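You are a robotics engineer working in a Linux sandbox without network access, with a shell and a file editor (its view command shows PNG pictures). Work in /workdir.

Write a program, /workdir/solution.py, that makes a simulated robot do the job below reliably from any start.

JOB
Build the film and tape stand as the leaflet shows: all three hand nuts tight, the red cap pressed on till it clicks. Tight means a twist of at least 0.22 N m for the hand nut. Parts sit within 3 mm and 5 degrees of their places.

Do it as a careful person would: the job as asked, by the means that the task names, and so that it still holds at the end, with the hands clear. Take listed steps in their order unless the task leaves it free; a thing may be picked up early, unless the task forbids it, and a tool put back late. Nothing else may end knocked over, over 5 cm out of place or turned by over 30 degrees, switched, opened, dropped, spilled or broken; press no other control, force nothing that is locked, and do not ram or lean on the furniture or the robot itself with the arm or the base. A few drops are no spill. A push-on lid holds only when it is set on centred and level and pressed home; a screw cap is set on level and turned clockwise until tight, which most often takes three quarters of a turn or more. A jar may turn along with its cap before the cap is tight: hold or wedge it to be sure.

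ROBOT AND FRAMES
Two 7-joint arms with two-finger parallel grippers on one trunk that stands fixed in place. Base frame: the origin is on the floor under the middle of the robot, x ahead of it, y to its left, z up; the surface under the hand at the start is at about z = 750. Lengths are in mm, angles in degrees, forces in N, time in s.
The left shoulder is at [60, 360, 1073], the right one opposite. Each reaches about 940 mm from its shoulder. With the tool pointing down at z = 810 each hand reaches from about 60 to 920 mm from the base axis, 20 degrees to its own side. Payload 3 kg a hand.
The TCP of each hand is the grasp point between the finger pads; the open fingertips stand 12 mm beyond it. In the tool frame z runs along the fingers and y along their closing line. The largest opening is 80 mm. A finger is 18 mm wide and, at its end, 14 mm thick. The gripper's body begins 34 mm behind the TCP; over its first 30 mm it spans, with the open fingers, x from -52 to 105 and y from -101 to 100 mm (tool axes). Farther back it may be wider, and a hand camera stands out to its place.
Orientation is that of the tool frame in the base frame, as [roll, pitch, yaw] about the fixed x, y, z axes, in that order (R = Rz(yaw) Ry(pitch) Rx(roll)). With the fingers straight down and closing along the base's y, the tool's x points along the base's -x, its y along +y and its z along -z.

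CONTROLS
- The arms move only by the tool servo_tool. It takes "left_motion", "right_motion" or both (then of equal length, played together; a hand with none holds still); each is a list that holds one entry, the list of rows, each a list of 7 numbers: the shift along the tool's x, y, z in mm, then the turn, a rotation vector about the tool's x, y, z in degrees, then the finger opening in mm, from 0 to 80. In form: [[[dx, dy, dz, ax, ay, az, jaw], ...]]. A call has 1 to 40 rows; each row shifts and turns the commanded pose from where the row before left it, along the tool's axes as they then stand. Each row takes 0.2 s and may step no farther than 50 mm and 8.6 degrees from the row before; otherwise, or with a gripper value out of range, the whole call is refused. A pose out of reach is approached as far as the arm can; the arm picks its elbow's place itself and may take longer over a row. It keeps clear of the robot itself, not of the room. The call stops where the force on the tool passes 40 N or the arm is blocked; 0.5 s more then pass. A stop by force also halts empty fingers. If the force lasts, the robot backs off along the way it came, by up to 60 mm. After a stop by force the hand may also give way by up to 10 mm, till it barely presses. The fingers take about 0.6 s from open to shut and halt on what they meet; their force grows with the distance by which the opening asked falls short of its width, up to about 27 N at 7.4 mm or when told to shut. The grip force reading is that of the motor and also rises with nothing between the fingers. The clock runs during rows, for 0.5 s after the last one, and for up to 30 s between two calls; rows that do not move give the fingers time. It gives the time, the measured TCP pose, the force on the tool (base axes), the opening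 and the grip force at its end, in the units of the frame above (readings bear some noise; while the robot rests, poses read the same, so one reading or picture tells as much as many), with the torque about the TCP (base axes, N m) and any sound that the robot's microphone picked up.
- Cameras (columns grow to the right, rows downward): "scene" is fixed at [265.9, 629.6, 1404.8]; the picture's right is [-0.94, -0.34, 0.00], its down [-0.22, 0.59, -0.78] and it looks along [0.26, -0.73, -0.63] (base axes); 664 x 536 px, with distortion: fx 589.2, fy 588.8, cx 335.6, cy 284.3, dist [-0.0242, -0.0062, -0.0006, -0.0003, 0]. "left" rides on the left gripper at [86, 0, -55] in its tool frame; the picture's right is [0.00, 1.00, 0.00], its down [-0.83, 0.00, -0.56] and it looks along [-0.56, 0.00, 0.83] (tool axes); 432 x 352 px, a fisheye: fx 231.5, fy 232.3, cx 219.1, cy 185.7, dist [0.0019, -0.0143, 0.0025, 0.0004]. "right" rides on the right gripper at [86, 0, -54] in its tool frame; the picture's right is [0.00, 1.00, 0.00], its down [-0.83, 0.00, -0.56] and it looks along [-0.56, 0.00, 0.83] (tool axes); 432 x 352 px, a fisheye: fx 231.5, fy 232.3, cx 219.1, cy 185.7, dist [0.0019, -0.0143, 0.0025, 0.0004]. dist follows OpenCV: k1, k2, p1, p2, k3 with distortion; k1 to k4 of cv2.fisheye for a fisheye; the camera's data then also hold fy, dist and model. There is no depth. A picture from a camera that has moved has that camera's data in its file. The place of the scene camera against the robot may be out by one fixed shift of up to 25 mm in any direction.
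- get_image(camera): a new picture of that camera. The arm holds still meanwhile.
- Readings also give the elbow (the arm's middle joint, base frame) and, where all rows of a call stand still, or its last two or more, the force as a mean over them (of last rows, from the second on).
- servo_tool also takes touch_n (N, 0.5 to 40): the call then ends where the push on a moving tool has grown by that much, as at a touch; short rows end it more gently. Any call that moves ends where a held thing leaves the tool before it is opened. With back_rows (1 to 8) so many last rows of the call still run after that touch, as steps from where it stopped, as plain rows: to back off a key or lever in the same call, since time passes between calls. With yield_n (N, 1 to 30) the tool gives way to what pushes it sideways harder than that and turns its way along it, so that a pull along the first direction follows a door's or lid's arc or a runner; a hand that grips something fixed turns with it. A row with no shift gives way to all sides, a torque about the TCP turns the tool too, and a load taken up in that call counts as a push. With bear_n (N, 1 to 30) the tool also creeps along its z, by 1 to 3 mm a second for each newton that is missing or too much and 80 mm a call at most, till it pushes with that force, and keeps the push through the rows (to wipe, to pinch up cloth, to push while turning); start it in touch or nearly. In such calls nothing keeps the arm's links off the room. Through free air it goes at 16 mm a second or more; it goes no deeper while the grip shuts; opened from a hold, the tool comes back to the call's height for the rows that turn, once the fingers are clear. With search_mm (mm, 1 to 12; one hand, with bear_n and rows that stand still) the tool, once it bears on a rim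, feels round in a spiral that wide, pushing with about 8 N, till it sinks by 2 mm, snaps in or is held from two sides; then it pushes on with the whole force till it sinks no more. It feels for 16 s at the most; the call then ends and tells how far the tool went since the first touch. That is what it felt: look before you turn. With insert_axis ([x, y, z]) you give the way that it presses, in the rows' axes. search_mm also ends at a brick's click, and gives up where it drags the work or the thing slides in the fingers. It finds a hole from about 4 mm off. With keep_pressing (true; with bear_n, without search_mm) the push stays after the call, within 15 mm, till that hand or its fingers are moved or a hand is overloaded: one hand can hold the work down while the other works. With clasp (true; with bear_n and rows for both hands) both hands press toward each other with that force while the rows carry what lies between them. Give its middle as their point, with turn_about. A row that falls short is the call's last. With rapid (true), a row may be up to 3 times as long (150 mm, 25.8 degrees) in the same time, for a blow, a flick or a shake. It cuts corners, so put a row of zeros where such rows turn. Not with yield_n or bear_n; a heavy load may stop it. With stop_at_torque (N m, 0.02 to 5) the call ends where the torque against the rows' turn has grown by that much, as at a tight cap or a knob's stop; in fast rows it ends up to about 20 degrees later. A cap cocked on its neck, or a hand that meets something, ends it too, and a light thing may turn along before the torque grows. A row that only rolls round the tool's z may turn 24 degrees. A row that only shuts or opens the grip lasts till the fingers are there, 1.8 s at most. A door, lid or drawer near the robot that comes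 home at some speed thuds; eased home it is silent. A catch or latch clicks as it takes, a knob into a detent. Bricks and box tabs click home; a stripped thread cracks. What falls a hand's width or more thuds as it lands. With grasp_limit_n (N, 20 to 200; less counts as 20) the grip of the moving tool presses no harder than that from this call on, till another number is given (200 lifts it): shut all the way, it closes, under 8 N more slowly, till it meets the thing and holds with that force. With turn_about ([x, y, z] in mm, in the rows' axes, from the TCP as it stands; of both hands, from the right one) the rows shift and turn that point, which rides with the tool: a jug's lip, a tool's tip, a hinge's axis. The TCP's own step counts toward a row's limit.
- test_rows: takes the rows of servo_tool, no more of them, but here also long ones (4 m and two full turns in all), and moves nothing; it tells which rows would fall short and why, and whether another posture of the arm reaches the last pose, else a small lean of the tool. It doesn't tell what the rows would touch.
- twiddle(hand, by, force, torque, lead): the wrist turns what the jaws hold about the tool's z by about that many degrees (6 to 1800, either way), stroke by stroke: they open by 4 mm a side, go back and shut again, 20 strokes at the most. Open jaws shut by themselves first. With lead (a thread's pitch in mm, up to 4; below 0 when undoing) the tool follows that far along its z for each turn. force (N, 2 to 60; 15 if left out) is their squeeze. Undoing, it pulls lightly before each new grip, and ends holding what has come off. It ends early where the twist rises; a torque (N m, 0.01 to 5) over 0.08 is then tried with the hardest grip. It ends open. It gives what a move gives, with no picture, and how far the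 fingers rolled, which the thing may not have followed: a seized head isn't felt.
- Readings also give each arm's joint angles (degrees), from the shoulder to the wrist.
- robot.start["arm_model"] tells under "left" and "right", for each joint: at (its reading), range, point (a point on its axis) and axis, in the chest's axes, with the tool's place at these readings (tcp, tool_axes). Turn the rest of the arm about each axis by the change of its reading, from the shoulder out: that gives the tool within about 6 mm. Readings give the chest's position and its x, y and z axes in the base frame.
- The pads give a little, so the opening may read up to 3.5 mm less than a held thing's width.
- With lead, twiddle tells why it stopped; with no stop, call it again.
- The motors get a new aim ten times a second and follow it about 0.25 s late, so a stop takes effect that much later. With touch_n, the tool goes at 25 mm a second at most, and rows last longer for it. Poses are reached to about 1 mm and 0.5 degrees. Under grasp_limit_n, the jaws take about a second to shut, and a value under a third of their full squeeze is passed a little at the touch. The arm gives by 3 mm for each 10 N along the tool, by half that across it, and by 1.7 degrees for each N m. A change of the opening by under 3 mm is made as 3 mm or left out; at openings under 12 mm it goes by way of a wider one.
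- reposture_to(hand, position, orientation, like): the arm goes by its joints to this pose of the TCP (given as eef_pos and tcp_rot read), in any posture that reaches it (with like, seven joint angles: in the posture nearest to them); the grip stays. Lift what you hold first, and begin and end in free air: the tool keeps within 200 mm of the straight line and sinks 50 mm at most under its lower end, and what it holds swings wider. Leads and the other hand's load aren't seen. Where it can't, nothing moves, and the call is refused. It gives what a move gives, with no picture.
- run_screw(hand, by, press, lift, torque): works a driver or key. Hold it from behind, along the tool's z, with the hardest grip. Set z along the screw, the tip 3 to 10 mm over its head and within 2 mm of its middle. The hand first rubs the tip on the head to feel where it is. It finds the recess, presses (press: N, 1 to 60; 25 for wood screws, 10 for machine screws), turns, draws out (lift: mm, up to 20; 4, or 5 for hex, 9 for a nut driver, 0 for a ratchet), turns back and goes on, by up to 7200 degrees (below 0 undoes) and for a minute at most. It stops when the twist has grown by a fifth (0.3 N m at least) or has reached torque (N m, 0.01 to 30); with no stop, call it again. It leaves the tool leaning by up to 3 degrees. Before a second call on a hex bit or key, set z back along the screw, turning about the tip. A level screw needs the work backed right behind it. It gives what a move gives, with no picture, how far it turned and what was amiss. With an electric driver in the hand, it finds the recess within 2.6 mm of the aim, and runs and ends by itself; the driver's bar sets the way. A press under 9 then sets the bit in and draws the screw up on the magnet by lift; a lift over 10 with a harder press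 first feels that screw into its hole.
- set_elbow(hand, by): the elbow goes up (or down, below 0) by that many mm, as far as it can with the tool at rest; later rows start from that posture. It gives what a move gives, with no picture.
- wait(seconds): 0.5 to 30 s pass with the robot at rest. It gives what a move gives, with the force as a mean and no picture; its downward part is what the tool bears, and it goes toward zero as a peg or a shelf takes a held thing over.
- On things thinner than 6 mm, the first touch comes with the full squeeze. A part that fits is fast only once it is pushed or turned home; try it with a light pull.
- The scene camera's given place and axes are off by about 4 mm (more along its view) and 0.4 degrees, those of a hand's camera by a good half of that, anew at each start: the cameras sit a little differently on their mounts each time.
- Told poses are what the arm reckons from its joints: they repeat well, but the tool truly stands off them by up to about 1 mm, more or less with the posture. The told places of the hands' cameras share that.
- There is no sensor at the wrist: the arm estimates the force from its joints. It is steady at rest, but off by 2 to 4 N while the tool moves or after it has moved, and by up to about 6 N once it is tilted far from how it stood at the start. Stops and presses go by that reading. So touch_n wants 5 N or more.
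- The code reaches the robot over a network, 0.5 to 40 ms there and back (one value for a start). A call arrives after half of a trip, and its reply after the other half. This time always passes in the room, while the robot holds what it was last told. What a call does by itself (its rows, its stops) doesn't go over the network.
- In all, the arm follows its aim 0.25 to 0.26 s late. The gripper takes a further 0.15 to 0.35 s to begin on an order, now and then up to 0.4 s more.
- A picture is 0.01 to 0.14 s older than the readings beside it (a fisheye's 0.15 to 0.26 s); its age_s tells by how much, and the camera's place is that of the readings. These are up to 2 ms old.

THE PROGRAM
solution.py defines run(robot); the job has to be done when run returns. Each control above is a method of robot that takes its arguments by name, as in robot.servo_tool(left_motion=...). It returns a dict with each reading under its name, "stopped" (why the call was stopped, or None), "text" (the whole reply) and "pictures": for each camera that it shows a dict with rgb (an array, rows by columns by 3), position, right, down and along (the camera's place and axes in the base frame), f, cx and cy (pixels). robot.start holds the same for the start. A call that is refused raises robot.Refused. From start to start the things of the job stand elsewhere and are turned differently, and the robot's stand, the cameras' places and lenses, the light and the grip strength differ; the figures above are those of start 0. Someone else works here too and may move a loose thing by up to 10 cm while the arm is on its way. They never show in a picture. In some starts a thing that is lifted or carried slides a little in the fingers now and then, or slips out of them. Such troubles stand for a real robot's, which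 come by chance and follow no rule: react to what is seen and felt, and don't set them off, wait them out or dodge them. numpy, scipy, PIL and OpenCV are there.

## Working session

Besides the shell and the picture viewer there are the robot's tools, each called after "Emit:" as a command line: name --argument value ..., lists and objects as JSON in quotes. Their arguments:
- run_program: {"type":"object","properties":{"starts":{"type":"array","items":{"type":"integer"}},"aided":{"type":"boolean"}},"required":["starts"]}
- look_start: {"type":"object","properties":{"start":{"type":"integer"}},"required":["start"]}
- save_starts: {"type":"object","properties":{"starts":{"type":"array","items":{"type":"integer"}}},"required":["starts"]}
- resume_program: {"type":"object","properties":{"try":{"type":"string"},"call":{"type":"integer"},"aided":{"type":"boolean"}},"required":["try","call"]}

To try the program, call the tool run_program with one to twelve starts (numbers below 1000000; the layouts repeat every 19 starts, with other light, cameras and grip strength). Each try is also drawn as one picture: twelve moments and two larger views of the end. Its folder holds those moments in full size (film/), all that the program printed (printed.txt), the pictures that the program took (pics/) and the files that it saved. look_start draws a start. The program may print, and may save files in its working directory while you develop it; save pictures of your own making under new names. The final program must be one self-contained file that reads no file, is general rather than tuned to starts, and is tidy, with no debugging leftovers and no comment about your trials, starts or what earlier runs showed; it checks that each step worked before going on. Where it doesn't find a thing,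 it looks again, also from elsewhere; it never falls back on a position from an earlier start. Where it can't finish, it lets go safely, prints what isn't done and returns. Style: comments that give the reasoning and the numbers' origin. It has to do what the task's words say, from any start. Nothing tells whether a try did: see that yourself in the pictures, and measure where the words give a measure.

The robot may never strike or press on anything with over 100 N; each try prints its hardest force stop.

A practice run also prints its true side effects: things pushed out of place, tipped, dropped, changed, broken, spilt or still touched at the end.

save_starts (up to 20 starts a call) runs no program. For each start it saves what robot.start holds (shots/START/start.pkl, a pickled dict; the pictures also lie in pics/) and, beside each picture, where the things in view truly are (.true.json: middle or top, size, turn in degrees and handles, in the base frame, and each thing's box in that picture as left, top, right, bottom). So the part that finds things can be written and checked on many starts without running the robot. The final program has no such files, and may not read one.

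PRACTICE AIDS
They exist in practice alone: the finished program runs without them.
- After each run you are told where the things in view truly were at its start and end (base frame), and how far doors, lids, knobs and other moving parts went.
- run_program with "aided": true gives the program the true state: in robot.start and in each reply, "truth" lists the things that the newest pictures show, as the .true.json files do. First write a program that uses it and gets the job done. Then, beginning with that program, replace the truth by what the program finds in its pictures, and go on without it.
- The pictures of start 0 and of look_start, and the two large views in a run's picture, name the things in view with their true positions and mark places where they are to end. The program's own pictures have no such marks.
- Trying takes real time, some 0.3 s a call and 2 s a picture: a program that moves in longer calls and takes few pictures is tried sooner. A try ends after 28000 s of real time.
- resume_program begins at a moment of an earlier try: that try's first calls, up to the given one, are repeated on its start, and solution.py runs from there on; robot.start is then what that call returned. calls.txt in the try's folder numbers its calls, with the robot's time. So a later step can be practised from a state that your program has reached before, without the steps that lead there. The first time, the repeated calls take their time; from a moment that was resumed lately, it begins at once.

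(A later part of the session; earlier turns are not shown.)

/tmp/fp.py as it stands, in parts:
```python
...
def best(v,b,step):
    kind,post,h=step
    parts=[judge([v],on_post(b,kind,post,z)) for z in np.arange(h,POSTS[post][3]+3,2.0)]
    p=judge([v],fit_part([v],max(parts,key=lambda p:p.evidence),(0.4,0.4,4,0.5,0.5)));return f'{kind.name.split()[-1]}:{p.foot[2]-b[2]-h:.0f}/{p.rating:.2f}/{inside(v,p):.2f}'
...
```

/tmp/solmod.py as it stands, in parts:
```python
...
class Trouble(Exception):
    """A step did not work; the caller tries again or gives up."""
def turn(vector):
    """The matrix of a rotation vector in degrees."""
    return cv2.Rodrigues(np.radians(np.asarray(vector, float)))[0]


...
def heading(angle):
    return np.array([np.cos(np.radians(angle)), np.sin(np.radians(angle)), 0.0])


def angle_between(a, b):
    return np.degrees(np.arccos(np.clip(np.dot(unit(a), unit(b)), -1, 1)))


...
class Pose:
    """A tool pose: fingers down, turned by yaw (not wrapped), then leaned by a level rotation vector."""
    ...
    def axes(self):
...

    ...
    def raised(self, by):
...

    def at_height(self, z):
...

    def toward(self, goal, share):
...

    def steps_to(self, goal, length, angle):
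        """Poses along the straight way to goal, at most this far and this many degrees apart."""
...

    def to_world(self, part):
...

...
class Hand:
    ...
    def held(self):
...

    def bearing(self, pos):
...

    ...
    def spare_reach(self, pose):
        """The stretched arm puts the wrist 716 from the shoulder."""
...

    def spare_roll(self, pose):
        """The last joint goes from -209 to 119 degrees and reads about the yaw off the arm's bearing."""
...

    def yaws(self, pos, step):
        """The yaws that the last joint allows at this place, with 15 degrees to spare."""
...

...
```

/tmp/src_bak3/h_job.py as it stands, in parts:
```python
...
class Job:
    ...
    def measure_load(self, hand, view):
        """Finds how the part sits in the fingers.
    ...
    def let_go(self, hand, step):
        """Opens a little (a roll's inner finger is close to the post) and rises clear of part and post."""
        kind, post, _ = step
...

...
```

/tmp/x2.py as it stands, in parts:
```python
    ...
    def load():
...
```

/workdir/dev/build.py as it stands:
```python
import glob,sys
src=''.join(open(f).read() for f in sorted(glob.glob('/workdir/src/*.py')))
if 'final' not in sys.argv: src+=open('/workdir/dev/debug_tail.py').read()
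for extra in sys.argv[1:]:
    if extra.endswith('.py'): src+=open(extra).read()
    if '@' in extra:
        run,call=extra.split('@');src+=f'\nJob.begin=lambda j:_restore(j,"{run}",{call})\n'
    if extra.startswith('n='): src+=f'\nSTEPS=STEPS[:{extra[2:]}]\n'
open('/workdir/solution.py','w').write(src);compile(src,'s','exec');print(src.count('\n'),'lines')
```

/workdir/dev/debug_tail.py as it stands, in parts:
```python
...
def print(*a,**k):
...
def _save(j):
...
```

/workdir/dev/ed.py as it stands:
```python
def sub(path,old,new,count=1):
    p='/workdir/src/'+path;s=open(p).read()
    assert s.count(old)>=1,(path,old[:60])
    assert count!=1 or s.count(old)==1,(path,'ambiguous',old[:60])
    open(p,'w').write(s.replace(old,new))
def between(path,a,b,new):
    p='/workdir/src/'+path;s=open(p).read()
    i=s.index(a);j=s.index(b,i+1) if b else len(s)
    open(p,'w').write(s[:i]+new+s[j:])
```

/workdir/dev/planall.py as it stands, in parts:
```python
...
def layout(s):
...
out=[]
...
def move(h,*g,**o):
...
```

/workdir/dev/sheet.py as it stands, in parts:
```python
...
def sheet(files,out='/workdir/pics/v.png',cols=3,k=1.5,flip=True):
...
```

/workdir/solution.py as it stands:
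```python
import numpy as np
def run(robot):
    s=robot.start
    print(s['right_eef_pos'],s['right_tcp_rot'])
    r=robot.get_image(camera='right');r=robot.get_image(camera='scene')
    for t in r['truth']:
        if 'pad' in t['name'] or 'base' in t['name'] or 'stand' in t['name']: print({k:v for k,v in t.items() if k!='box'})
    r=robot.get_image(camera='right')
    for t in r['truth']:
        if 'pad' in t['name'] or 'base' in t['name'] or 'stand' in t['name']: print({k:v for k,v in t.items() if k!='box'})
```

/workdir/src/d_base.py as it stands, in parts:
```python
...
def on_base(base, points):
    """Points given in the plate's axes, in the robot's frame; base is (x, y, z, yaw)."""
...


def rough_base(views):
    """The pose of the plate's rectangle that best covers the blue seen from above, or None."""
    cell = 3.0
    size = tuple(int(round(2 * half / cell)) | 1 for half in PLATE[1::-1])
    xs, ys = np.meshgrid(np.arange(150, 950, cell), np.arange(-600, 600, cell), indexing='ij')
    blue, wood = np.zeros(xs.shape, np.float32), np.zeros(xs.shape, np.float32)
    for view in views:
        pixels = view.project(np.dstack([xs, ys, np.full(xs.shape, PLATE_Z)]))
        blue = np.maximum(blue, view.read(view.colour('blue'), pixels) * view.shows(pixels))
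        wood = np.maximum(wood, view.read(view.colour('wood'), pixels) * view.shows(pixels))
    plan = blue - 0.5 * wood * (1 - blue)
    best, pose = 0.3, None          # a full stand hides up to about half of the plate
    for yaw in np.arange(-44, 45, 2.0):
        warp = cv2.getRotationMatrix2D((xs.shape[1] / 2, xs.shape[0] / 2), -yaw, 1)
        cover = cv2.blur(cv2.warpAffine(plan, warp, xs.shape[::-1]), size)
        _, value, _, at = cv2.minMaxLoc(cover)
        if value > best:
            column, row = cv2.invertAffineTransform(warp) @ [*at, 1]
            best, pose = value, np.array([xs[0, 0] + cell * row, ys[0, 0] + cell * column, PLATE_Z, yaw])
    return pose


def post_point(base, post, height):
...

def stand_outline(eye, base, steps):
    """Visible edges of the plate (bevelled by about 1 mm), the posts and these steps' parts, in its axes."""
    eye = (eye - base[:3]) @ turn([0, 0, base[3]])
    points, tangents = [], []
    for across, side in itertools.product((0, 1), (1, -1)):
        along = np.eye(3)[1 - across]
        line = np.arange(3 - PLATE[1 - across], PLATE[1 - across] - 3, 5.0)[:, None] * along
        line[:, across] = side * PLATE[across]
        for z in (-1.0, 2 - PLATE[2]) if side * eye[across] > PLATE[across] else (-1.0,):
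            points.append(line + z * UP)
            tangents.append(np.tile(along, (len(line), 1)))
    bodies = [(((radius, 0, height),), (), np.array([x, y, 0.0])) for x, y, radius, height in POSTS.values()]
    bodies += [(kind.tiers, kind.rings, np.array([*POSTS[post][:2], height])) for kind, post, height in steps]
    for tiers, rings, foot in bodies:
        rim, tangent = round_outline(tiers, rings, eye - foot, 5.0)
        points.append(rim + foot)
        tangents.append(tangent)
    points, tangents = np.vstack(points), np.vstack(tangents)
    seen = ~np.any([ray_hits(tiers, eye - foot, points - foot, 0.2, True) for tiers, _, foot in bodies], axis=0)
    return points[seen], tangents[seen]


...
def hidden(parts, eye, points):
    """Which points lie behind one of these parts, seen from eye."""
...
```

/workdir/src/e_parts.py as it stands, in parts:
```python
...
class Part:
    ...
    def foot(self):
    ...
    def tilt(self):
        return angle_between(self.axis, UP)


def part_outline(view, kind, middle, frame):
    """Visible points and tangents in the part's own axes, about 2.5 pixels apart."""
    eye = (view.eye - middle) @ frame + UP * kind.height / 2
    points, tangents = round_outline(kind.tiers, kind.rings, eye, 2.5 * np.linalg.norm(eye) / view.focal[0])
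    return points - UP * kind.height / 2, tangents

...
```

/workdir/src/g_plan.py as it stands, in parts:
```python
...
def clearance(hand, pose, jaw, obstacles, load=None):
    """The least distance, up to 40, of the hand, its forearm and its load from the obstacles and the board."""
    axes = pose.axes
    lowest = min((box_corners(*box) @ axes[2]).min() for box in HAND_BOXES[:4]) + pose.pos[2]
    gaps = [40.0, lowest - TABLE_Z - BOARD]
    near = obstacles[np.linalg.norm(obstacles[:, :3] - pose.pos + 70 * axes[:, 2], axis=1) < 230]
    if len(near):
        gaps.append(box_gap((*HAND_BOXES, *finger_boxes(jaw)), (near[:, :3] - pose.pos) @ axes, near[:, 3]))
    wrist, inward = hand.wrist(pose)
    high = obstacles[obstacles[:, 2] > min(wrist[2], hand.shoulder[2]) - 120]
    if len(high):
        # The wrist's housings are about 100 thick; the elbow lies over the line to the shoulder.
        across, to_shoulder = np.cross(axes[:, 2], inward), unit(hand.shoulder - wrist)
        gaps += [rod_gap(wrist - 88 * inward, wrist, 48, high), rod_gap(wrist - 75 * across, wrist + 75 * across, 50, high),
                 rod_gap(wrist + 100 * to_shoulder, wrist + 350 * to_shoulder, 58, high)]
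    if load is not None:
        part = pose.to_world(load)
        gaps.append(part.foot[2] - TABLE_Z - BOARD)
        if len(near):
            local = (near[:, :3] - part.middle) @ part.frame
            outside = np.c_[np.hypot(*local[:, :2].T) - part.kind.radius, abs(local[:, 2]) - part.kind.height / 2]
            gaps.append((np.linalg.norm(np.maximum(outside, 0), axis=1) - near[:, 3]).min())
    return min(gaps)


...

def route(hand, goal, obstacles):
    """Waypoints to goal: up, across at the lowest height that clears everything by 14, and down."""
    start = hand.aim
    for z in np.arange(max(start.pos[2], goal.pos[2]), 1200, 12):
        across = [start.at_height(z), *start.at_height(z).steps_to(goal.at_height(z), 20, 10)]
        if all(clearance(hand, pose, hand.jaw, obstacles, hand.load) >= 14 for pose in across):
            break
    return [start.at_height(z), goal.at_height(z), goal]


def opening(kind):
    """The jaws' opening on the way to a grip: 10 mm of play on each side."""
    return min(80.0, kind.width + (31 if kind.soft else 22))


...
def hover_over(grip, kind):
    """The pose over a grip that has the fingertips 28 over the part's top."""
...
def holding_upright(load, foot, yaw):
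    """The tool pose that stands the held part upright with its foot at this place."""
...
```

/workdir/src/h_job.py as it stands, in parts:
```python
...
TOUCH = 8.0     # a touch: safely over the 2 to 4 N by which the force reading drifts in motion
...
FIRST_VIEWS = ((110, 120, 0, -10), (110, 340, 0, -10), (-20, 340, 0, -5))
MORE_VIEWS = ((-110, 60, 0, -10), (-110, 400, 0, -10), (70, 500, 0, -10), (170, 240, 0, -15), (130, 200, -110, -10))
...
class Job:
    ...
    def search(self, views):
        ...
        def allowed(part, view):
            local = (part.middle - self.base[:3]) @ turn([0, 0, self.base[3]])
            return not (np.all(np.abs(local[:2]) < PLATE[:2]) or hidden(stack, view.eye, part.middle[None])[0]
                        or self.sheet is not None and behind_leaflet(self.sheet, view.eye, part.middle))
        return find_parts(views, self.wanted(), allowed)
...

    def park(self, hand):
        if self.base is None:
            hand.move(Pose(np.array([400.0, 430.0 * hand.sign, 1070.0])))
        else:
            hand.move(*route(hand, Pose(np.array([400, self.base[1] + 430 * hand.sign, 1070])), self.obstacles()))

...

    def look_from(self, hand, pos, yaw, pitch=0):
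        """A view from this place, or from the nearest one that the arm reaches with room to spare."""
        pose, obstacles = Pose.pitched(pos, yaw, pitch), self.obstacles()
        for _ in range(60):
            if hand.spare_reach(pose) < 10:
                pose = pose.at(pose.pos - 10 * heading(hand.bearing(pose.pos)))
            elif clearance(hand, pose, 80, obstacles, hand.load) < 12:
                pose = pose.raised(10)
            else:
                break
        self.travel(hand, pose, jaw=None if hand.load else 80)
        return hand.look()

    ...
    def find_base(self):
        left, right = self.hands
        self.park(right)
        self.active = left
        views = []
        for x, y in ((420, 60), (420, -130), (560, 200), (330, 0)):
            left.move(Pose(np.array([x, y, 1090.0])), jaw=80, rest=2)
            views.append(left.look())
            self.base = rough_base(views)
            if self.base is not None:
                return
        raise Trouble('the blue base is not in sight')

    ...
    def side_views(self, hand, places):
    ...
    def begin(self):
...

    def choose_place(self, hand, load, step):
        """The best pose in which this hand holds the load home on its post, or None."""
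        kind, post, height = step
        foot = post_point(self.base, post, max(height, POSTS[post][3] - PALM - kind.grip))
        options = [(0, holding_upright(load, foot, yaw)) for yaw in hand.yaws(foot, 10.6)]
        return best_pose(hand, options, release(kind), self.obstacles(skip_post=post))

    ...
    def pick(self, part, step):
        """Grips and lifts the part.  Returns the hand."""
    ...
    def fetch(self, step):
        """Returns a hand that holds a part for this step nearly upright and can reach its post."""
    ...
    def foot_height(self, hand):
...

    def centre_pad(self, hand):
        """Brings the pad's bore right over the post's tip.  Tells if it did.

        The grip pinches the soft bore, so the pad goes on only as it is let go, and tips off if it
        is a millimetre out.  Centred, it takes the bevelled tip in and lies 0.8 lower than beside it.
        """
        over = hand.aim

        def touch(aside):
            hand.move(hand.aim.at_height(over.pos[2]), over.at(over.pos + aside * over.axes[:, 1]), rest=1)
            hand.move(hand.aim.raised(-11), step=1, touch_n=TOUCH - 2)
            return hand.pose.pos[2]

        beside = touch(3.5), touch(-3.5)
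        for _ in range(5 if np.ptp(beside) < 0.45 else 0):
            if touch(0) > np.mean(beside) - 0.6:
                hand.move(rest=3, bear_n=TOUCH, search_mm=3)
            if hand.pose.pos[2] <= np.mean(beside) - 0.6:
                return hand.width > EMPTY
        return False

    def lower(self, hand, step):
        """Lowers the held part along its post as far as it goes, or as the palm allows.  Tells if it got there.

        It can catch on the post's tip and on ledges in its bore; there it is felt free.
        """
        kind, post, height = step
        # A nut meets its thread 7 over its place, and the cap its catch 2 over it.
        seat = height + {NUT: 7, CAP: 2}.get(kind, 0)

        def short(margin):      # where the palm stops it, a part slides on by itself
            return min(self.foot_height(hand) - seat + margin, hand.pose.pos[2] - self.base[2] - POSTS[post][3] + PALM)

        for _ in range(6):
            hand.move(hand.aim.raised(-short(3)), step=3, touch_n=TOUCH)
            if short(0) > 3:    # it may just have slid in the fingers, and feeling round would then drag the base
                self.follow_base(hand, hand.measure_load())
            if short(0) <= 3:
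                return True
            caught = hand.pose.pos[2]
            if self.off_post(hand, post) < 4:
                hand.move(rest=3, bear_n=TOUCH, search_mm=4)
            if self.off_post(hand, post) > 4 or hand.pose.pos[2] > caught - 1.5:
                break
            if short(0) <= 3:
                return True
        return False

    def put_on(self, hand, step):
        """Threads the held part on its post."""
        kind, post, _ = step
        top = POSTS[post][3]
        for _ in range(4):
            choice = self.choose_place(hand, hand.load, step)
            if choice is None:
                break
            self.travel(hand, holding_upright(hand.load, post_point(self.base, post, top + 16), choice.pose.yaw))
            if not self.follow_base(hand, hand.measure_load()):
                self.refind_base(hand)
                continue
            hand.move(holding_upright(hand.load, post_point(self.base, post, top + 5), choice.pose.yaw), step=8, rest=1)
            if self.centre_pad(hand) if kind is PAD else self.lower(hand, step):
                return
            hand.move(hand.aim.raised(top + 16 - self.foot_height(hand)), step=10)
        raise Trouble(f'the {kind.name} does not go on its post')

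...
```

```bash
cd /workdir && cp -r src /tmp/src_bak4
cat > /tmp/e1.py <<'E'
from ed import *
between('g_plan.py','def route(hand','def opening(kind)','''def route(hand, goal, obstacles, via=()):
    """Waypoints to goal, by way of these places, that clear everything by 14.

    An empty hand keeps to the height of the higher end, as far as the arm reaches there.  A load
    rides 50 over the table and rises only where it has to, so that it cannot fall far.
    """
    start = hand.aim
    level = start.pos[2] - hand.held.bottom + TABLE_Z + 50 if hand.load else max(start.pos[2], goal.pos[2])
    floor = level if hand.load else min(start.pos[2], goal.pos[2])
    poses = [start.at_height(floor)]
    for count, place in enumerate((*via, goal.pos), 1):
        poses += poses[-1].steps_to(start.toward(goal, count / (len(via) + 1)).at(place).at_height(floor), 44, 15)

    def clear_height(pose):
        while pose.pos[2] < 1200 and clearance(hand, pose, hand.jaw, obstacles, hand.load) < 14:
            pose = pose.raised(10)
        return pose.pos[2]

    at_ends = list(map(clear_height, poses))
    legs = [max(clear_height(a.toward(b, 0.5)), *at_ends[k:k + 2]) for k, (a, b) in enumerate(zip(poses, poses[1:]))]
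    waypoints = []
    for pose, lowest in zip(poses, np.maximum([legs[0], *legs], [*legs, legs[-1]])):
        reached = [z for z in np.arange(level, lowest, -10) if hand.spare_reach(pose.at_height(z)) > 8]
        waypoints.append(pose.at_height(max(reached, default=lowest)))
    return [*waypoints, goal]


def carrying_route(hand, goal, obstacles, base):
    """The route, straight or round the plate, on which a slip would do the least harm.

    A part that drops flat on the table stays upright; one that strikes the stand tumbles.
    """
    outside = PLATE[:2] + hand.load.kind.radius + hand.load.kind.wall + 20
    start, end = (in_base(base, pose.pos) for pose in (hand.aim, goal))
    vias = [()]
    for x in (outside[0], -outside[0]):
        abreast, corner = on_base(base, [(x, end[1], 0), (x, np.sign(start[1]) * outside[1], 0)])
        vias += [(abreast,), (corner, abreast)]

    def harm(waypoints):
        total = 0.0
        for a, b in zip([hand.aim, *waypoints], waypoints):
            part = a.toward(b, 0.5).to_world(hand.load)
            over_plate = np.all(np.abs(in_base(base, part.middle)[:2]) < PLATE[:2] + part.kind.radius)
            total += np.linalg.norm(b.pos - a.pos) * (part.bottom - TABLE_Z + 300 * over_plate)
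            total += 1e6 * (min(hand.spare_reach(b), hand.spare_roll(b)) < 0)
        return total
    return min((route(hand, goal, obstacles, via) for via in vias), key=harm)


''')
sub('g_plan.py','gaps.append(part.foot[2] - TABLE_Z - BOARD)','gaps.append(part.bottom - TABLE_Z - BOARD)')
sub('e_parts.py','''        return angle_between(self.axis, UP)
''','''        return angle_between(self.axis, UP)

    @property
    def bottom(self):
        """The height of its lowest point."""
        return self.foot[2] + min(z * self.axis[2] - radius * np.hypot(*self.axis[:2])
                                  for radius, *ends in self.kind.tiers for z in ends)
''')
sub('d_base.py','''def rough_base(views):''','''def in_base(base, points):
    return (points - base[:3]) @ turn([0, 0, base[3]])


def rough_base(views):''')
sub('d_base.py','eye = (eye - base[:3]) @ turn([0, 0, base[3]])','eye = in_base(base, eye)')
sub('h_job.py','''            local = (part.middle - self.base[:3]) @ turn([0, 0, self.base[3]])
            return not (np.all(np.abs(local[:2]) < PLATE[:2]) or hidden(stack, view.eye, part.middle[None])[0]
''','''            return not (np.all(np.abs(in_base(self.base, part.middle)[:2]) < PLATE[:2])
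                        or hidden(stack, view.eye, part.middle[None])[0]
''')
between('h_job.py','    def park(self, hand):','    def look_from(','''    def go(self, hand, goal):
        """Takes the hand to goal over everything in between, and lets it come to rest."""
        obstacles = self.obstacles()
        way = carrying_route(hand, goal, obstacles, self.base) if hand.load else route(hand, goal, obstacles)
        reply = hand.move(*way, rest=2)
        if not reply['stopped'] and 2 < np.linalg.norm(hand.pose.pos - goal.pos) < 25:
            reply = hand.move(goal, rest=2)
        if reply['stopped'] or np.linalg.norm(hand.pose.pos - goal.pos) > 6:
            raise Trouble(f'the {hand.side} hand did not get through: {reply["stopped"] or "out of reach"}')

    def park(self, hand):
        self.go(hand, Pose(np.array([400, self.base[1] + 430 * hand.sign, 1070])))

    def travel(self, hand, goal, jaw=None):
        """Takes the hand to goal, once the other one is out of its way."""
        if self.active is not hand:
            self.park(self.active)
            self.active = hand
        hand.jaw = hand.jaw if jaw is None else jaw
        self.go(hand, goal)

''')
sub('h_job.py','''        self.park(right)
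        self.active = left
''','''        right.move(Pose(np.array([400.0, -430.0, 1070.0])))
        self.active = left
''')
between('h_job.py','    def centre_pad(self','    def lower(self','''    def centre_pad(self, hand):
        """Brings the pad's bore right over the post's tip.  Tells if it did.

        The grip pinches the soft bore, so the pad goes on only as it is let go, and tips off if it
        is a millimetre out.  Centred, it takes the bevelled tip in and lies 0.8 lower than beside it.
        """
        over = hand.aim

        def touch(aside):
            hand.move(hand.aim.at_height(over.pos[2]), over.at(over.pos + aside * over.axes[:, 1]), rest=1)
            hand.move(hand.aim.raised(-11), step=1, touch_n=TOUCH - 2)
            return hand.pose.pos[2]

        left, right = touch(3.5), touch(-3.5)
        level = abs(left - right) < 0.45        # otherwise the bore lies toward the lower side
        dip = (np.mean([left, right]) if level else max(left, right)) - 0.6
        for _ in range(3):
            if touch(0 if level else 1.5 * np.sign(right - left)) > dip:
                hand.move(rest=3, bear_n=TOUCH, search_mm=3)
            if hand.pose.pos[2] <= dip:
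                hand.measure_load()     # pushed far beside its bore, it sinks too, by swinging in the fingers
                return hand.held.tilt < 6
        return False

''')
sub('h_job.py','''    def choose_place(self, hand, load, step):
        """The best pose in which this hand holds the load home on its post, or None."""''','''    def choose_place(self, hand, load, step, tried=()):
        """The best pose in which this hand holds the load home on its post, or None.

        The camera's errors turn with the hand, so after a miss a yaw far from those tried is best.
        """''')
sub('h_job.py','''        options = [(0, holding_upright(load, foot, yaw)) for yaw in hand.yaws(foot, 10.6)]
''','''        options = [(sum(0.3 * max(0, 70 - abs(yaw - old)) for old in tried), holding_upright(load, foot, yaw))
                   for yaw in hand.yaws(foot, 10.6)]
''')
sub('h_job.py','''        top = POSTS[post][3]
        for _ in range(4):
            choice = self.choose_place(hand, hand.load, step)
            if choice is None:
                break
''','''        top, tried = POSTS[post][3], []
        for _ in range(4):
            choice = self.choose_place(hand, hand.load, step, tried)
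            if choice is None or angle_between(hand.load.axis, -UP) > 8:
                break
''')
sub('h_job.py','''            hand.move(hand.aim.raised(top + 16 - self.foot_height(hand)), step=10)
''','''            hand.move(hand.aim.raised(self.base[2] + top + 16 - hand.held.bottom), step=10)
            tried.append(choice.pose.yaw)
''')
E
dev/py /tmp/e1.py && cat > /tmp/rt.py <<'E'
from planall import *
import planall
ims=[]
def travel(j,h,g,jaw=None):
    if h.load:
        t=time.time();w=carrying_route(h,g,j.obstacles(),j.base);P=np.array([p.to_world(h.load).foot for p in [h.aim,*w]])
        for a,b in zip(P,P[1:]): cv2.line(ims[-1],uv(a),uv(b),(0,int(np.clip(255-(b[2]-800)*2,0,255)),int(np.clip((b[2]-800)*2,0,255))),2)
        if min(h.spare_reach(p) for p in w)<0: print('unreach',h.load.kind.name)
        T.append(time.time()-t)
    h.aim=h.pose=g
Job.travel=travel;T=[]
for s in map(int,sys.argv[1:]):
    J=layout(s);ims.append(np.full((500,700,3),255,np.uint8));uv=lambda p:(int(350-(p[1]-J.base[1])*.7),int(300-(p[0]-J.base[0])*.7))
    for p in J.loose: cv2.circle(ims[-1],uv(p.middle),int(p.kind.radius*.7),(0,0,0),1)
    cv2.rectangle(ims[-1],uv(J.base[:2]-PLATE[:2]),uv(J.base[:2]+PLATE[:2]),(255,0,0),1)
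    for step in STEPS:
        h=J.fetch(step);c=J.choose_place(h,h.load,step);h.aim=h.pose=hover_over(h.aim,step[0]).raised(10)
        J.travel(h,holding_upright(h.load,post_point(J.base,step[1],POSTS[step[1]][3]+16),c.pose.yaw));h.load=None;J.done.append(step)
print(np.max(T),np.mean(T));sheet(ims,cols=2,k=1,flip=False)
E
dev/py /tmp/rt.py 9 3 7 6
```

```text
2.1009418964385986 0.8328265841578094
```

View /workdir/pics/v.png

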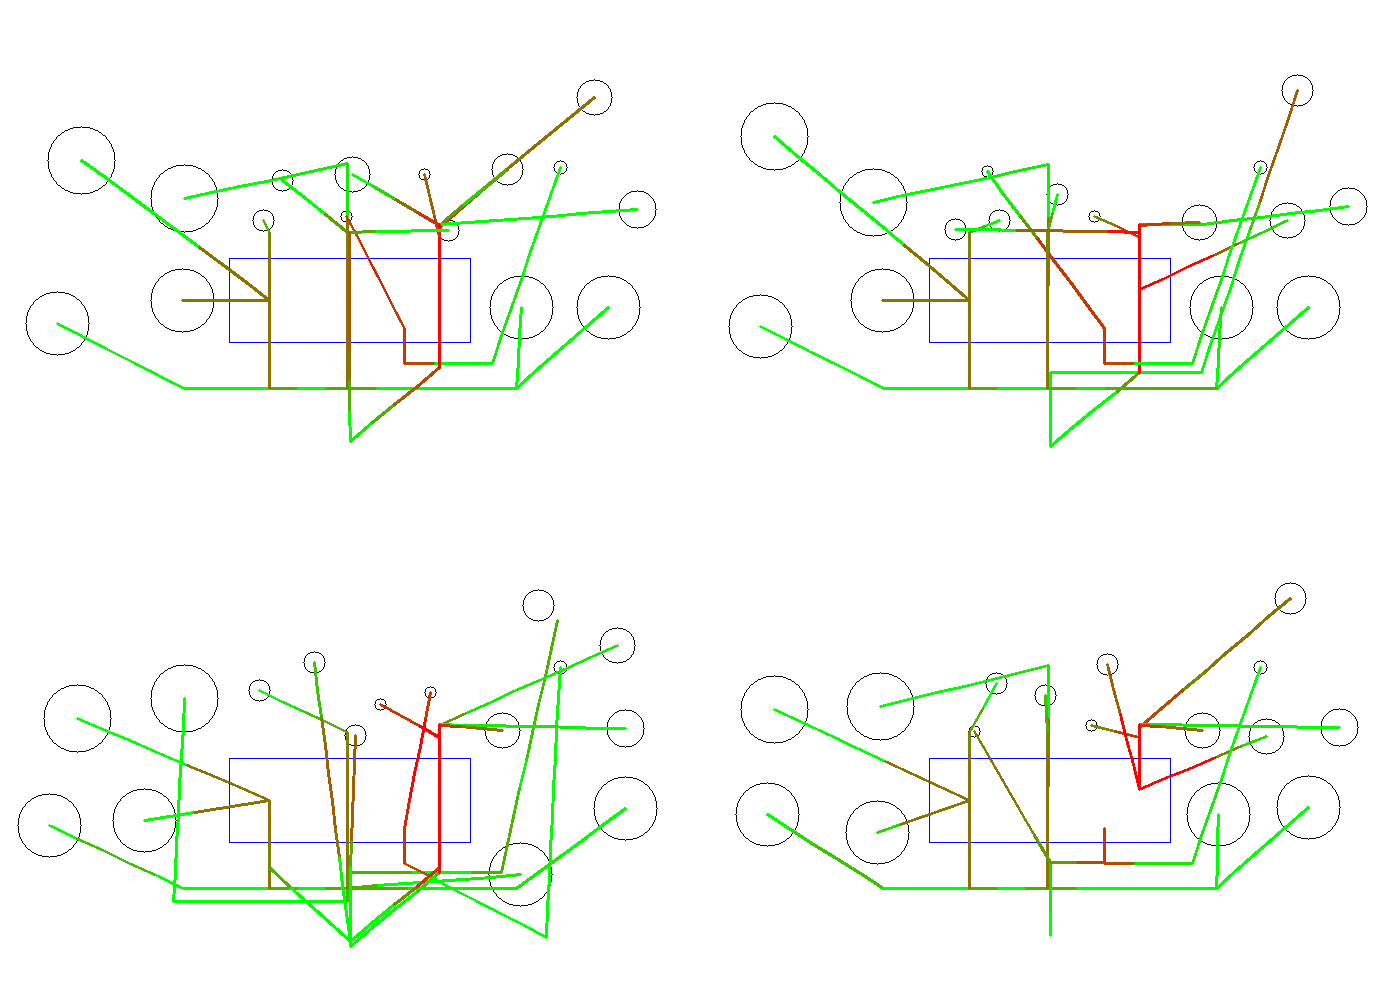

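```bash
cd /workdir && cat > /tmp/e1.py <<'E'
from ed import *
sub('h_job.py','reply = hand.move(*way, rest=2)','reply = hand.move(*way, step=23 if hand.load else 45, rest=2)')
E
dev/py /tmp/e1.py; cat > /tmp/x4.py <<'E'
def build(self):
    self.begin()
    rng=np.random.default_rng(int(abs(self.hands[0].robot.start['left_eef_pos'][0]*10)))
    sets=[(HUB,HUB,SEAT),(FILM,NUT),(GUIDE,SPACER),(CAP,CAP,RED_ROLL),(DISC,CONE),(PAD,CONE,CLEAR_ROLL)]
    kinds=list(dict.fromkeys(s[rng.integers(len(s))] for s in sets))
    spots=[(-150,-200),(-150,-60),(-150,80),(-150,220),(-45,60),(0,-60),(20,60),(10,125),(-50,-150)]
    rng.shuffle(spots)
    for kind,spot in zip(kinds,spots):
        try:
            part=min((p for p in self.loose if p.kind is kind),key=lambda p:np.linalg.norm(p.middle-self.base[:3]))
            h=self.pick(part,None);obs=self.obstacles()
            for k in range(200):
                yaw=h.bearing(self.base[:3])+rng.uniform(-60,60);lean=rng.uniform(0,70 if spot[0]<-100 else 25)*heading(rng.uniform(0,360))
                p=Pose(on_base(self.base,[*spot,0]),yaw,lean);p=p.at(p.pos+(p.pos-p.to_world(h.load).middle)*[1,1,0])
                p=p.raised(TABLE_Z+rng.uniform(40,90)+k-p.to_world(h.load).bottom)
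                if clearance(h,p,80,obs,h.load)>12 and h.spare_reach(p)>10: break
            self.travel(h,p);print('! drop',kind.name,spot,round(h.held.bottom),round(h.held.tilt));h.let_go(p.pos[2]+60,opening(kind))
        except Trouble as t: print(t);self.active.let_go(1000,80)
    _save(self);n=len(_LOG)
    for h in sorted(self.hands,key=lambda h:h is not self.active): self.side_views(h,FIRST_VIEWS+MORE_VIEWS)
    T={}
    for d in _LOG[n:]:
        for t in d['truth'] or ():
            if t['name'] in [k.name for k in kinds]: T[(t['name'],*t['centre'])]=t
    print('!',[(k,t.get('tilt')) for k,t in T.items() if t.get('tilt') or abs(k[1]-self.base[0]+100)<130 and abs(k[2]-self.base[1])<230])
    _pk.dump(dict(n=n,kinds=[k.name for k in kinds],T=list(T.values()),state=_S[0],loose=[(p.kind.name,p.middle,p.axis) for p in self.loose],base=self.base,sheet=self.sheet),open('drops.pkl','wb'))
Job.build=build
E
python3 dev/build.py /tmp/x4.py
```

```text
1743 lines
```

Emit:
run_program --starts '[5,12,13,14,15,16,17]' --aided true

```text
start 5: the program ran to its end; ended at 246 s after 140 calls; force stops 0; side effects: none; picture: runs/034_start5/film.png
truly, at the start (base frame, mm): tape hub middle [417.0, 121.0, 780.0], turned -47.0 degrees; clear tape roll middle [681.0, 241.0, 780.0], turned -68.0 degrees; cover disc middle [513.0, -385.0, 765.0], turned -90.0 degrees; tape hub middle [480.0, 293.0, 782.0], turned -150.0 degrees; red tape roll middle [668.0, 96.0, 780.0], turned -90.0 degrees; cover disc middle [513.0, -509.0, 765.0], turned -90.0 degrees; brake pad middle [710.0, -365.0, 760.0], turned -90.0 degrees; film seat middle [786.0, -502.0, 760.0], turned -24.0 degrees; black film roll middle [608.0, -545.0, 806.0], turned -84.0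 degrees; film cone middle [623.0, -358.0, 772.0], turned -90.0 degrees; brass spacer middle [703.0, -306.0, 763.0], turned -54.0 degrees; film guide middle [713.0, -440.0, 806.0], turned -90.0 degrees; pin cap middle [709.0, -169.0, 764.0], turned 127.0 degrees; hand nut middle [690.0, -246.0, 764.0], turned -52.0 degrees; hand nut middle [709.0, -64.0, 764.0], turned -44.0 degrees; hand nut middle [680.0, 8.0, 764.0], turned -86.0 degrees
truly, at the end (base frame, mm): tape hub middle [587.0, 6.0, 782.0], turned -27.0 degrees; clear tape roll middle [681.0, 241.0, 780.0], turned -68.0 degrees; cover disc middle [513.0, -385.0, 765.0], turned -90.0 degrees; tape hub middle [480.0, 293.0, 782.0], turned -150.0 degrees; red tape roll middle [668.0, 96.0, 780.0], turned -90.0 degrees; cover disc middle [513.0, -509.0, 765.0], turned -90.0 degrees; brake pad middle [473.0, -291.0, 770.0], turned -102.0 degrees; film seat middle [786.0, -502.0, 760.0], turned -24.0 degrees; black film roll middle [608.0, -545.0, 806.0], turned -84.0 degrees; film cone middle [236.0, -467.0, 766.0], turned -108.0 degrees; brass spacer middle [375.0, -22.0, 759.0], turned 130.0 degrees; film guide middle [713.0, -440.0, 806.0], turned -90.0 degrees; pin cap middle [359.0, -182.0, 759.0], turned -24.0 degrees; hand nut middle [532.0, -157.0, 774.0], turned 47.0 degrees; hand nut middle [709.0, -64.0, 764.0], turned -44.0 degrees; hand nut middle [680.0, 8.0, 764.0], turned -86.0 degrees
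[0] ! drop tape hub (10, 125) 857 6
[0] ! drop hand nut (0, -60) 862 4
[0] ! drop brass spacer (-45, 60) 834 9
[0] ! drop pin cap (-150, 80) 836 50
[0] ! drop film cone (-150, -200) 813 29
[0] ! drop brake pad (-50, -150) 835 18
[0] ! [(('tape hub', 587.0, 6.0, 782.0), 136), (('tape hub', 480.0, 293.0, 782.0), 8), (('brake pad', 473.0, -291.0, 770.0), 0), (('brass spacer', 375.0, -22.0, 759.0), 90), (('pin cap', 359.0, -182.0, 759.0), 90), (('hand nut', 532.0, -157.0, 774.0), 180)]
[0] END t 246.0 calls 140 pics 49 cpu 16

start 12: the program ran to its end; ended at 254 s after 138 calls; force stops 0; side effects: none; picture: runs/034_start12/film.png
truly, at the start (base frame, mm): tape hub middle [531.0, 149.0, 782.0], turned 99.0 degrees; clear tape roll middle [755.0, 293.0, 780.0], turned 67.0 degrees; cover disc middle [563.0, -335.0, 765.0], turned -90.0 degrees; tape hub middle [579.0, 287.0, 782.0], turned 0.0 degrees; red tape roll middle [718.0, 146.0, 780.0], turned -90.0 degrees; cover disc middle [560.0, -483.0, 765.0], turned -154.0 degrees; brake pad middle [760.0, -315.0, 760.0], turned -90.0 degrees; film seat middle [831.0, -398.0, 760.0], turned -24.0 degrees; black film roll middle [683.0, -512.0, 806.0], turned 17.0 degrees; film cone middle [673.0, -308.0, 772.0], turned -90.0 degrees; brass spacer middle [781.0, -19.0, 763.0], turned 11.0 degrees; film guide middle [763.0, -390.0, 806.0], turned -90.0 degrees; pin cap middle [685.0, -206.0, 764.0], turned -115.0 degrees; hand nut middle [686.0, -105.0, 764.0], turned 97.0 degrees; hand nut middle [770.0, -149.0, 764.0], turned 71.0 degrees; hand nut middle [768.0, -86.0, 764.0], turned -172.0 degrees
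truly, at the end (base frame, mm): tape hub middle [462.0, 38.0, 780.0], turned -7.0 degrees; clear tape roll middle [528.0, -30.0, 790.0], turned 78.0 degrees; cover disc middle [561.0, -129.0, 791.0], turned -134.0 degrees; tape hub middle [579.0, 287.0, 782.0], turned 0.0 degrees; red tape roll middle [723.0, 153.0, 780.0], turned -92.0 degrees; cover disc middle [560.0, -483.0, 765.0], turned -154.0 degrees; brake pad middle [760.0, -315.0, 760.0], turned -90.0 degrees; film seat middle [831.0, -398.0, 760.0], turned -24.0 degrees; black film roll middle [679.0, 89.0, 783.0], turned 51.0 degrees; film cone middle [673.0, -308.0, 772.0], turned -90.0 degrees; brass spacer middle [720.0, -31.0, 763.0], turned 13.0 degrees; film guide middle [763.0, -390.0, 806.0], turned -90.0 degrees; pin cap middle [500.0, 91.0, 764.0], turned -158.0 degrees; hand nut middle [686.0, -105.0, 764.0], turned 97.0 degrees; hand nut middle [770.0, -149.0, 764.0], turned 71.0 degrees; hand nut middle [768.0, -86.0, 764.0], turned -171.0 degrees
[0] ! drop tape hub (-150, 80) 834 62
[0] ! drop black film roll (10, 125) 861 22
[0] the fingers met something on the way to the brass spacer
[0] ! drop pin cap (-150, 220) 803 12
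[0] ! drop cover disc (0, -60) 889 8
[0] ! drop clear tape roll (-45, 60) 797 1
[0] ! [(('tape hub', 462.0, 38.0, 780.0), 4), (('clear tape roll', 528.0, -30.0, 790.0), 0), (('cover disc', 561.0, -129.0, 791.0), 22), (('black film roll', 679.0, 89.0, 783.0), 90), (('pin cap', 500.0, 91.0, 764.0), 0)]
[0] END t 253.8 calls 138 pics 48 cpu 16

start 13: the program ran to its end; ended at 251 s after 138 calls; force stops 0; side effects: none; picture: runs/034_start13/film.png
truly, at the start (base frame, mm): tape hub middle [536.0, 172.0, 782.0], turned -40.0 degrees; clear tape roll middle [718.0, 278.0, 780.0], turned -90.0 degrees; cover disc middle [563.0, -335.0, 765.0], turned -90.0 degrees; tape hub middle [544.0, 311.0, 782.0], turned -87.0 degrees; red tape roll middle [718.0, 146.0, 780.0], turned -90.0 degrees; cover disc middle [563.0, -459.0, 765.0], turned -90.0 degrees; brake pad middle [738.0, -314.0, 760.0], turned -157.0 degrees; film seat middle [817.0, -412.0, 764.0], turned 100.0 degrees; black film roll middle [729.0, -495.0, 806.0], turned -54.0 degrees; film cone middle [697.0, -133.0, 772.0], turned 45.0 degrees; brass spacer middle [712.0, -209.0, 763.0], turned 142.0 degrees; film guide middle [763.0, -390.0, 806.0], turned -90.0 degrees; pin cap middle [700.0, -249.0, 764.0], turned -117.0 degrees; hand nut middle [751.0, -9.0, 764.0], turned -129.0 degrees; hand nut middle [726.0, 55.0, 764.0], turned 135.0 degrees; hand nut middle [698.0, -18.0, 764.0], turned -90.0 degrees
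truly, at the end (base frame, mm): tape hub middle [600.0, -30.0, 792.0], turned -16.0 degrees; clear tape roll middle [718.0, 278.0, 780.0], turned -90.0 degrees; cover disc middle [563.0, -335.0, 765.0], turned -90.0 degrees; tape hub middle [544.0, 311.0, 782.0], turned -87.0 degrees; red tape roll middle [718.0, 146.0, 780.0], turned -90.0 degrees; cover disc middle [563.0, -459.0, 765.0], turned -90.0 degrees; brake pad middle [617.0, 43.0, 770.0], turned 105.0 degrees; film seat middle [817.0, -412.0, 764.0], turned 100.0 degrees; black film roll middle [352.0, 403.0, 778.0], turned -68.0 degrees; film cone middle [585.0, -163.0, 782.0], turned -1.0 degrees; brass spacer middle [567.0, -228.0, 773.0], turned 98.0 degrees; film guide middle [763.0, -390.0, 806.0], turned -90.0 degrees; pin cap middle [484.0, -157.0, 759.0], turned -50.0 degrees; hand nut middle [751.0, -9.0, 764.0], turned -129.0 degrees; hand nut middle [726.0, 55.0, 764.0], turned 135.0 degrees; hand nut middle [698.0, -18.0, 764.0], turned -90.0 degrees
[0] ! drop tape hub (20, 60) 843 16
[0] the right hand did not get through: out of reach
[0] ! drop brass spacer (-50, -150) 798 22
[0] ! drop pin cap (-150, -60) 820 9
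[0] ! drop film cone (0, -60) 848 4
[0] ! drop brake pad (10, 125) 857 8
[0] ! [(('tape hub', 600.0, -30.0, 792.0), 0), (('brake pad', 617.0, 43.0, 770.0), 180), (('black film roll', 352.0, 403.0, 778.0), 90), (('film cone', 585.0, -163.0, 782.0), 0), (('brass spacer', 567.0, -228.0, 773.0), 180), (('pin cap', 484.0, -157.0, 759.0), 87)]
[0] END t 251.4 calls 138 pics 48 cpu 15

start 14: the program ran to its end; ended at 249 s after 137 calls; force stops 0; side effects: none; picture: runs/034_start14/film.png
truly, at the start (base frame, mm): tape hub middle [523.0, 200.0, 782.0], turned -90.0 degrees; clear tape roll middle [733.0, 327.0, 780.0], turned 166.0 degrees; cover disc middle [513.0, -285.0, 765.0], turned -90.0 degrees; tape hub middle [439.0, 321.0, 782.0], turned 100.0 degrees; red tape roll middle [668.0, 196.0, 780.0], turned -90.0 degrees; cover disc middle [514.0, -454.0, 765.0], turned 96.0 degrees; brake pad middle [637.0, -357.0, 760.0], turned -109.0 degrees; film seat middle [787.0, -405.0, 760.0], turned -119.0 degrees; black film roll middle [669.0, -485.0, 804.0], turned 95.0 degrees; film cone middle [644.0, -220.0, 772.0], turned -90.0 degrees; brass spacer middle [616.0, 23.0, 763.0], turned -10.0 degrees; film guide middle [713.0, -340.0, 806.0], turned -90.0 degrees; pin cap middle [668.0, -39.0, 764.0], turned 100.0 degrees; hand nut middle [633.0, 105.0, 764.0], turned -90.0 degrees; hand nut middle [703.0, 100.0, 764.0], turned -90.0 degrees; hand nut middle [646.0, -79.0, 764.0], turned 180.0 degrees
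truly, at the end (base frame, mm): tape hub middle [471.0, -190.0, 792.0], turned -92.0 degrees; clear tape roll middle [533.0, 90.0, 790.0], turned 89.0 degrees; cover disc middle [508.0, -77.0, 791.0], turned -101.0 degrees; tape hub middle [439.0, 321.0, 782.0], turned 100.0 degrees; red tape roll middle [668.0, 196.0, 780.0], turned -90.0 degrees; cover disc middle [514.0, -454.0, 765.0], turned 96.0 degrees; brake pad middle [637.0, -357.0, 760.0], turned -109.0 degrees; film seat middle [787.0, -405.0, 760.0], turned -119.0 degrees; black film roll middle [669.0, -485.0, 804.0], turned 95.0 degrees; film cone middle [644.0, -220.0, 772.0], turned -90.0 degrees; brass spacer middle [616.0, 23.0, 763.0], turned -10.0 degrees; film guide middle [333.0, -296.0, 760.0], turned 112.0 degrees; pin cap middle [529.0, -17.0, 775.0], turned 62.0 degrees; hand nut middle [633.0, 105.0, 764.0], turned -90.0 degrees; hand nut middle [703.0, 100.0, 764.0], turned -90.0 degrees; hand nut middle [549.0, 11.0, 774.0], turned 66.0 degrees
[0] ! drop tape hub (-50, -150) 817 7
[0] ! drop hand nut (20, 60) 837 4
[0] ! drop film guide (-150, -200) 829 37
[0] ! drop pin cap (-45, 60) 835 17
[0] ! drop cover disc (0, -60) 869 24
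[0] ! drop clear tape roll (10, 125) 858 10
[0] ! [(('tape hub', 471.0, -190.0, 792.0), 0), (('clear tape roll', 533.0, 90.0, 790.0), 0), (('cover disc', 508.0, -77.0, 791.0), 22), (('tape hub', 439.0, 321.0, 782.0), 7), (('film guide', 333.0, -296.0, 760.0), 90), (('pin cap', 529.0, -17.0, 775.0), 87), (('hand nut', 549.0, 11.0, 774.0), 0)]
[0] END t 248.7 calls 137 pics 47 cpu 14

start 15: the program ran to its end; ended at 233 s after 130 calls; force stops 0; side effects: none; picture: runs/034_start15/film.png
truly, at the start (base frame, mm): tape hub middle [573.0, 150.0, 782.0], turned -90.0 degrees; clear tape roll middle [781.0, 296.0, 780.0], turned 146.0 degrees; cover disc middle [563.0, -335.0, 765.0], turned -90.0 degrees; tape hub middle [500.0, 347.0, 782.0], turned 48.0 degrees; red tape roll middle [718.0, 146.0, 780.0], turned -90.0 degrees; cover disc middle [546.0, -485.0, 765.0], turned -42.0 degrees; brake pad middle [858.0, -346.0, 754.0], turned -180.0 degrees; film seat middle [683.0, -395.0, 766.0], turned -90.0 degrees; black film roll middle [735.0, -500.0, 806.0], turned 48.0 degrees; film cone middle [680.0, -114.0, 772.0], turned -82.0 degrees; brass spacer middle [763.0, -159.0, 763.0], turned 100.0 degrees; film guide middle [763.0, -390.0, 806.0], turned -90.0 degrees; pin cap middle [742.0, -224.0, 764.0], turned -26.0 degrees; hand nut middle [683.0, 55.0, 764.0], turned -90.0 degrees; hand nut middle [741.0, 54.0, 764.0], turned 120.0 degrees; hand nut middle [757.0, -39.0, 764.0], turned 94.0 degrees
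truly, at the end (base frame, mm): tape hub middle [573.0, 150.0, 782.0], turned -90.0 degrees; clear tape roll middle [781.0, 296.0, 780.0], turned 146.0 degrees; cover disc middle [563.0, -335.0, 765.0], turned -90.0 degrees; tape hub middle [500.0, 347.0, 782.0], turned 48.0 degrees; red tape roll middle [718.0, 146.0, 780.0], turned -90.0 degrees; cover disc middle [546.0, -485.0, 765.0], turned -42.0 degrees; brake pad middle [858.0, -346.0, 754.0], turned -180.0 degrees; film seat middle [683.0, -395.0, 766.0], turned -88.0 degrees; black film roll middle [735.0, -500.0, 806.0], turned 48.0 degrees; film cone middle [473.0, -436.0, 766.0], turned -70.0 degrees; brass spacer middle [541.0, -180.0, 773.0], turned 154.0 degrees; film guide middle [763.0, -390.0, 806.0], turned -90.0 degrees; pin cap middle [320.0, 218.0, 759.0], turned -141.0 degrees; hand nut middle [567.0, -228.0, 774.0], turned -85.0 degrees; hand nut middle [741.0, 54.0, 764.0], turned 120.0 degrees; hand nut middle [757.0, -39.0, 764.0], turned 94.0 degrees
[0] the film seat has slipped out of the fingers
[0] ! drop hand nut (-50, -150) 836 19
[0] ! drop brass spacer (0, -60) 842 9
[0] ! drop pin cap (-150, 220) 823 17
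[0] ! drop film cone (-150, -200) 804 19
[0] ! [(('brass spacer', 541.0, -180.0, 773.0), 0), (('pin cap', 320.0, 218.0, 759.0), 87), (('hand nut', 567.0, -228.0, 774.0), 180)]
[0] END t 232.8 calls 130 pics 45 cpu 14

start 16: the program ran to its end; ended at 241 s after 135 calls; force stops 0; side effects: none; picture: runs/034_start16/film.png
truly, at the start (base frame, mm): tape hub middle [573.0, 200.0, 782.0], turned -90.0 degrees; clear tape roll middle [640.0, 330.0, 780.0], turned 94.0 degrees; cover disc middle [563.0, -285.0, 765.0], turned -90.0 degrees; tape hub middle [508.0, 336.0, 782.0], turned -163.0 degrees; red tape roll middle [783.0, 308.0, 780.0], turned -11.0 degrees; cover disc middle [563.0, -409.0, 765.0], turned -90.0 degrees; brake pad middle [883.0, -361.0, 754.0], turned 75.0 degrees; film seat middle [741.0, -281.0, 766.0], turned 68.0 degrees; black film roll middle [719.0, -445.0, 806.0], turned 124.0 degrees; film cone middle [700.0, -107.0, 772.0], turned 162.0 degrees; brass spacer middle [702.0, -12.0, 763.0], turned -142.0 degrees; film guide middle [763.0, -340.0, 806.0], turned -90.0 degrees; pin cap middle [748.0, -10.0, 764.0], turned 130.0 degrees; hand nut middle [772.0, -85.0, 764.0], turned 84.0 degrees; hand nut middle [702.0, 158.0, 764.0], turned 15.0 degrees; hand nut middle [758.0, 152.0, 764.0], turned 126.0 degrees
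truly, at the end (base frame, mm): 
[0] ! drop tape hub (-150, 220) 833 70
[0] ! drop hand nut (-150, -60) 819 60
[0] ! drop brass spacer (0, -60) 845 8
[0] ! drop pin cap (-150, -200) 828 27
[0] ! drop cover disc (-45, 60) 822 21
[0] ! drop film cone (20, 60) 824 8
[0] ! []
[0] END t 240.5 calls 135 pics 47 cpu 15

start 17: the program ran to its end; ended at 106 s after 66 calls; force stops 0; side effects: none; picture: runs/034_start17/film.png
truly, at the start (base frame, mm): tape hub middle [427.0, 93.0, 781.0], turned 177.0 degrees; clear tape roll middle [668.0, 228.0, 780.0], turned -90.0 degrees; cover disc middle [513.0, -385.0, 765.0], turned -90.0 degrees; tape hub middle [451.0, 267.0, 782.0], turned 116.0 degrees; red tape roll middle [668.0, 96.0, 780.0], turned -90.0 degrees; cover disc middle [507.0, -544.0, 765.0], turned 114.0 degrees; brake pad middle [809.0, -477.0, 754.0], turned 26.0 degrees; film seat middle [633.0, -445.0, 766.0], turned -90.0 degrees; black film roll middle [611.0, -567.0, 806.0], turned -4.0 degrees; film cone middle [623.0, -358.0, 772.0], turned -90.0 degrees; brass spacer middle [622.0, -165.0, 763.0], turned 71.0 degrees; film guide middle [713.0, -440.0, 806.0], turned -90.0 degrees; pin cap middle [724.0, -123.0, 764.0], turned -110.0 degrees; hand nut middle [708.0, -171.0, 764.0], turned -141.0 degrees; hand nut middle [662.0, -230.0, 764.0], turned -69.0 degrees; hand nut middle [671.0, -22.0, 764.0], turned 178.0 degrees
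truly, at the end (base frame, mm): tape hub middle [427.0, 93.0, 781.0], turned 177.0 degrees; clear tape roll middle [668.0, 228.0, 780.0], turned -90.0 degrees; cover disc middle [513.0, -385.0, 765.0], turned -90.0 degrees; tape hub middle [451.0, 267.0, 782.0], turned 116.0 degrees; red tape roll middle [668.0, 96.0, 780.0], turned -90.0 degrees; cover disc middle [507.0, -544.0, 765.0], turned 114.0 degrees; brake pad middle [809.0, -477.0, 754.0], turned 26.0 degrees; film seat middle [383.0, -344.0, 760.0], turned -76.0 degrees; black film roll middle [611.0, -567.0, 806.0], turned -4.0 degrees; film cone middle [623.0, -358.0, 772.0], turned -90.0 degrees; brass spacer middle [622.0, -165.0, 763.0], turned 71.0 degrees; film guide middle [713.0, -440.0, 806.0], turned -90.0 degrees; pin cap middle [724.0, -123.0, 764.0], turned -110.0 degrees; hand nut middle [708.0, -171.0, 764.0], turned -141.0 degrees; hand nut middle [662.0, -230.0, 764.0], turned -69.0 degrees; hand nut middle [671.0, -22.0, 764.0], turned 178.0 degrees
[0] ! drop film seat (-150, -200) 821 30
[0] the right hand did not get through: out of reach
[0] the right hand did not get through: out of reach
[0] the right hand did not get through: out of reach
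[0] the right hand did not get through: out of reach
[0] the right hand did not get through: out of reach
[0] stopped, as the right hand did not get through: out of reach; not done:
[0] END t 105.7 calls 66 pics 21 cpu 9
```

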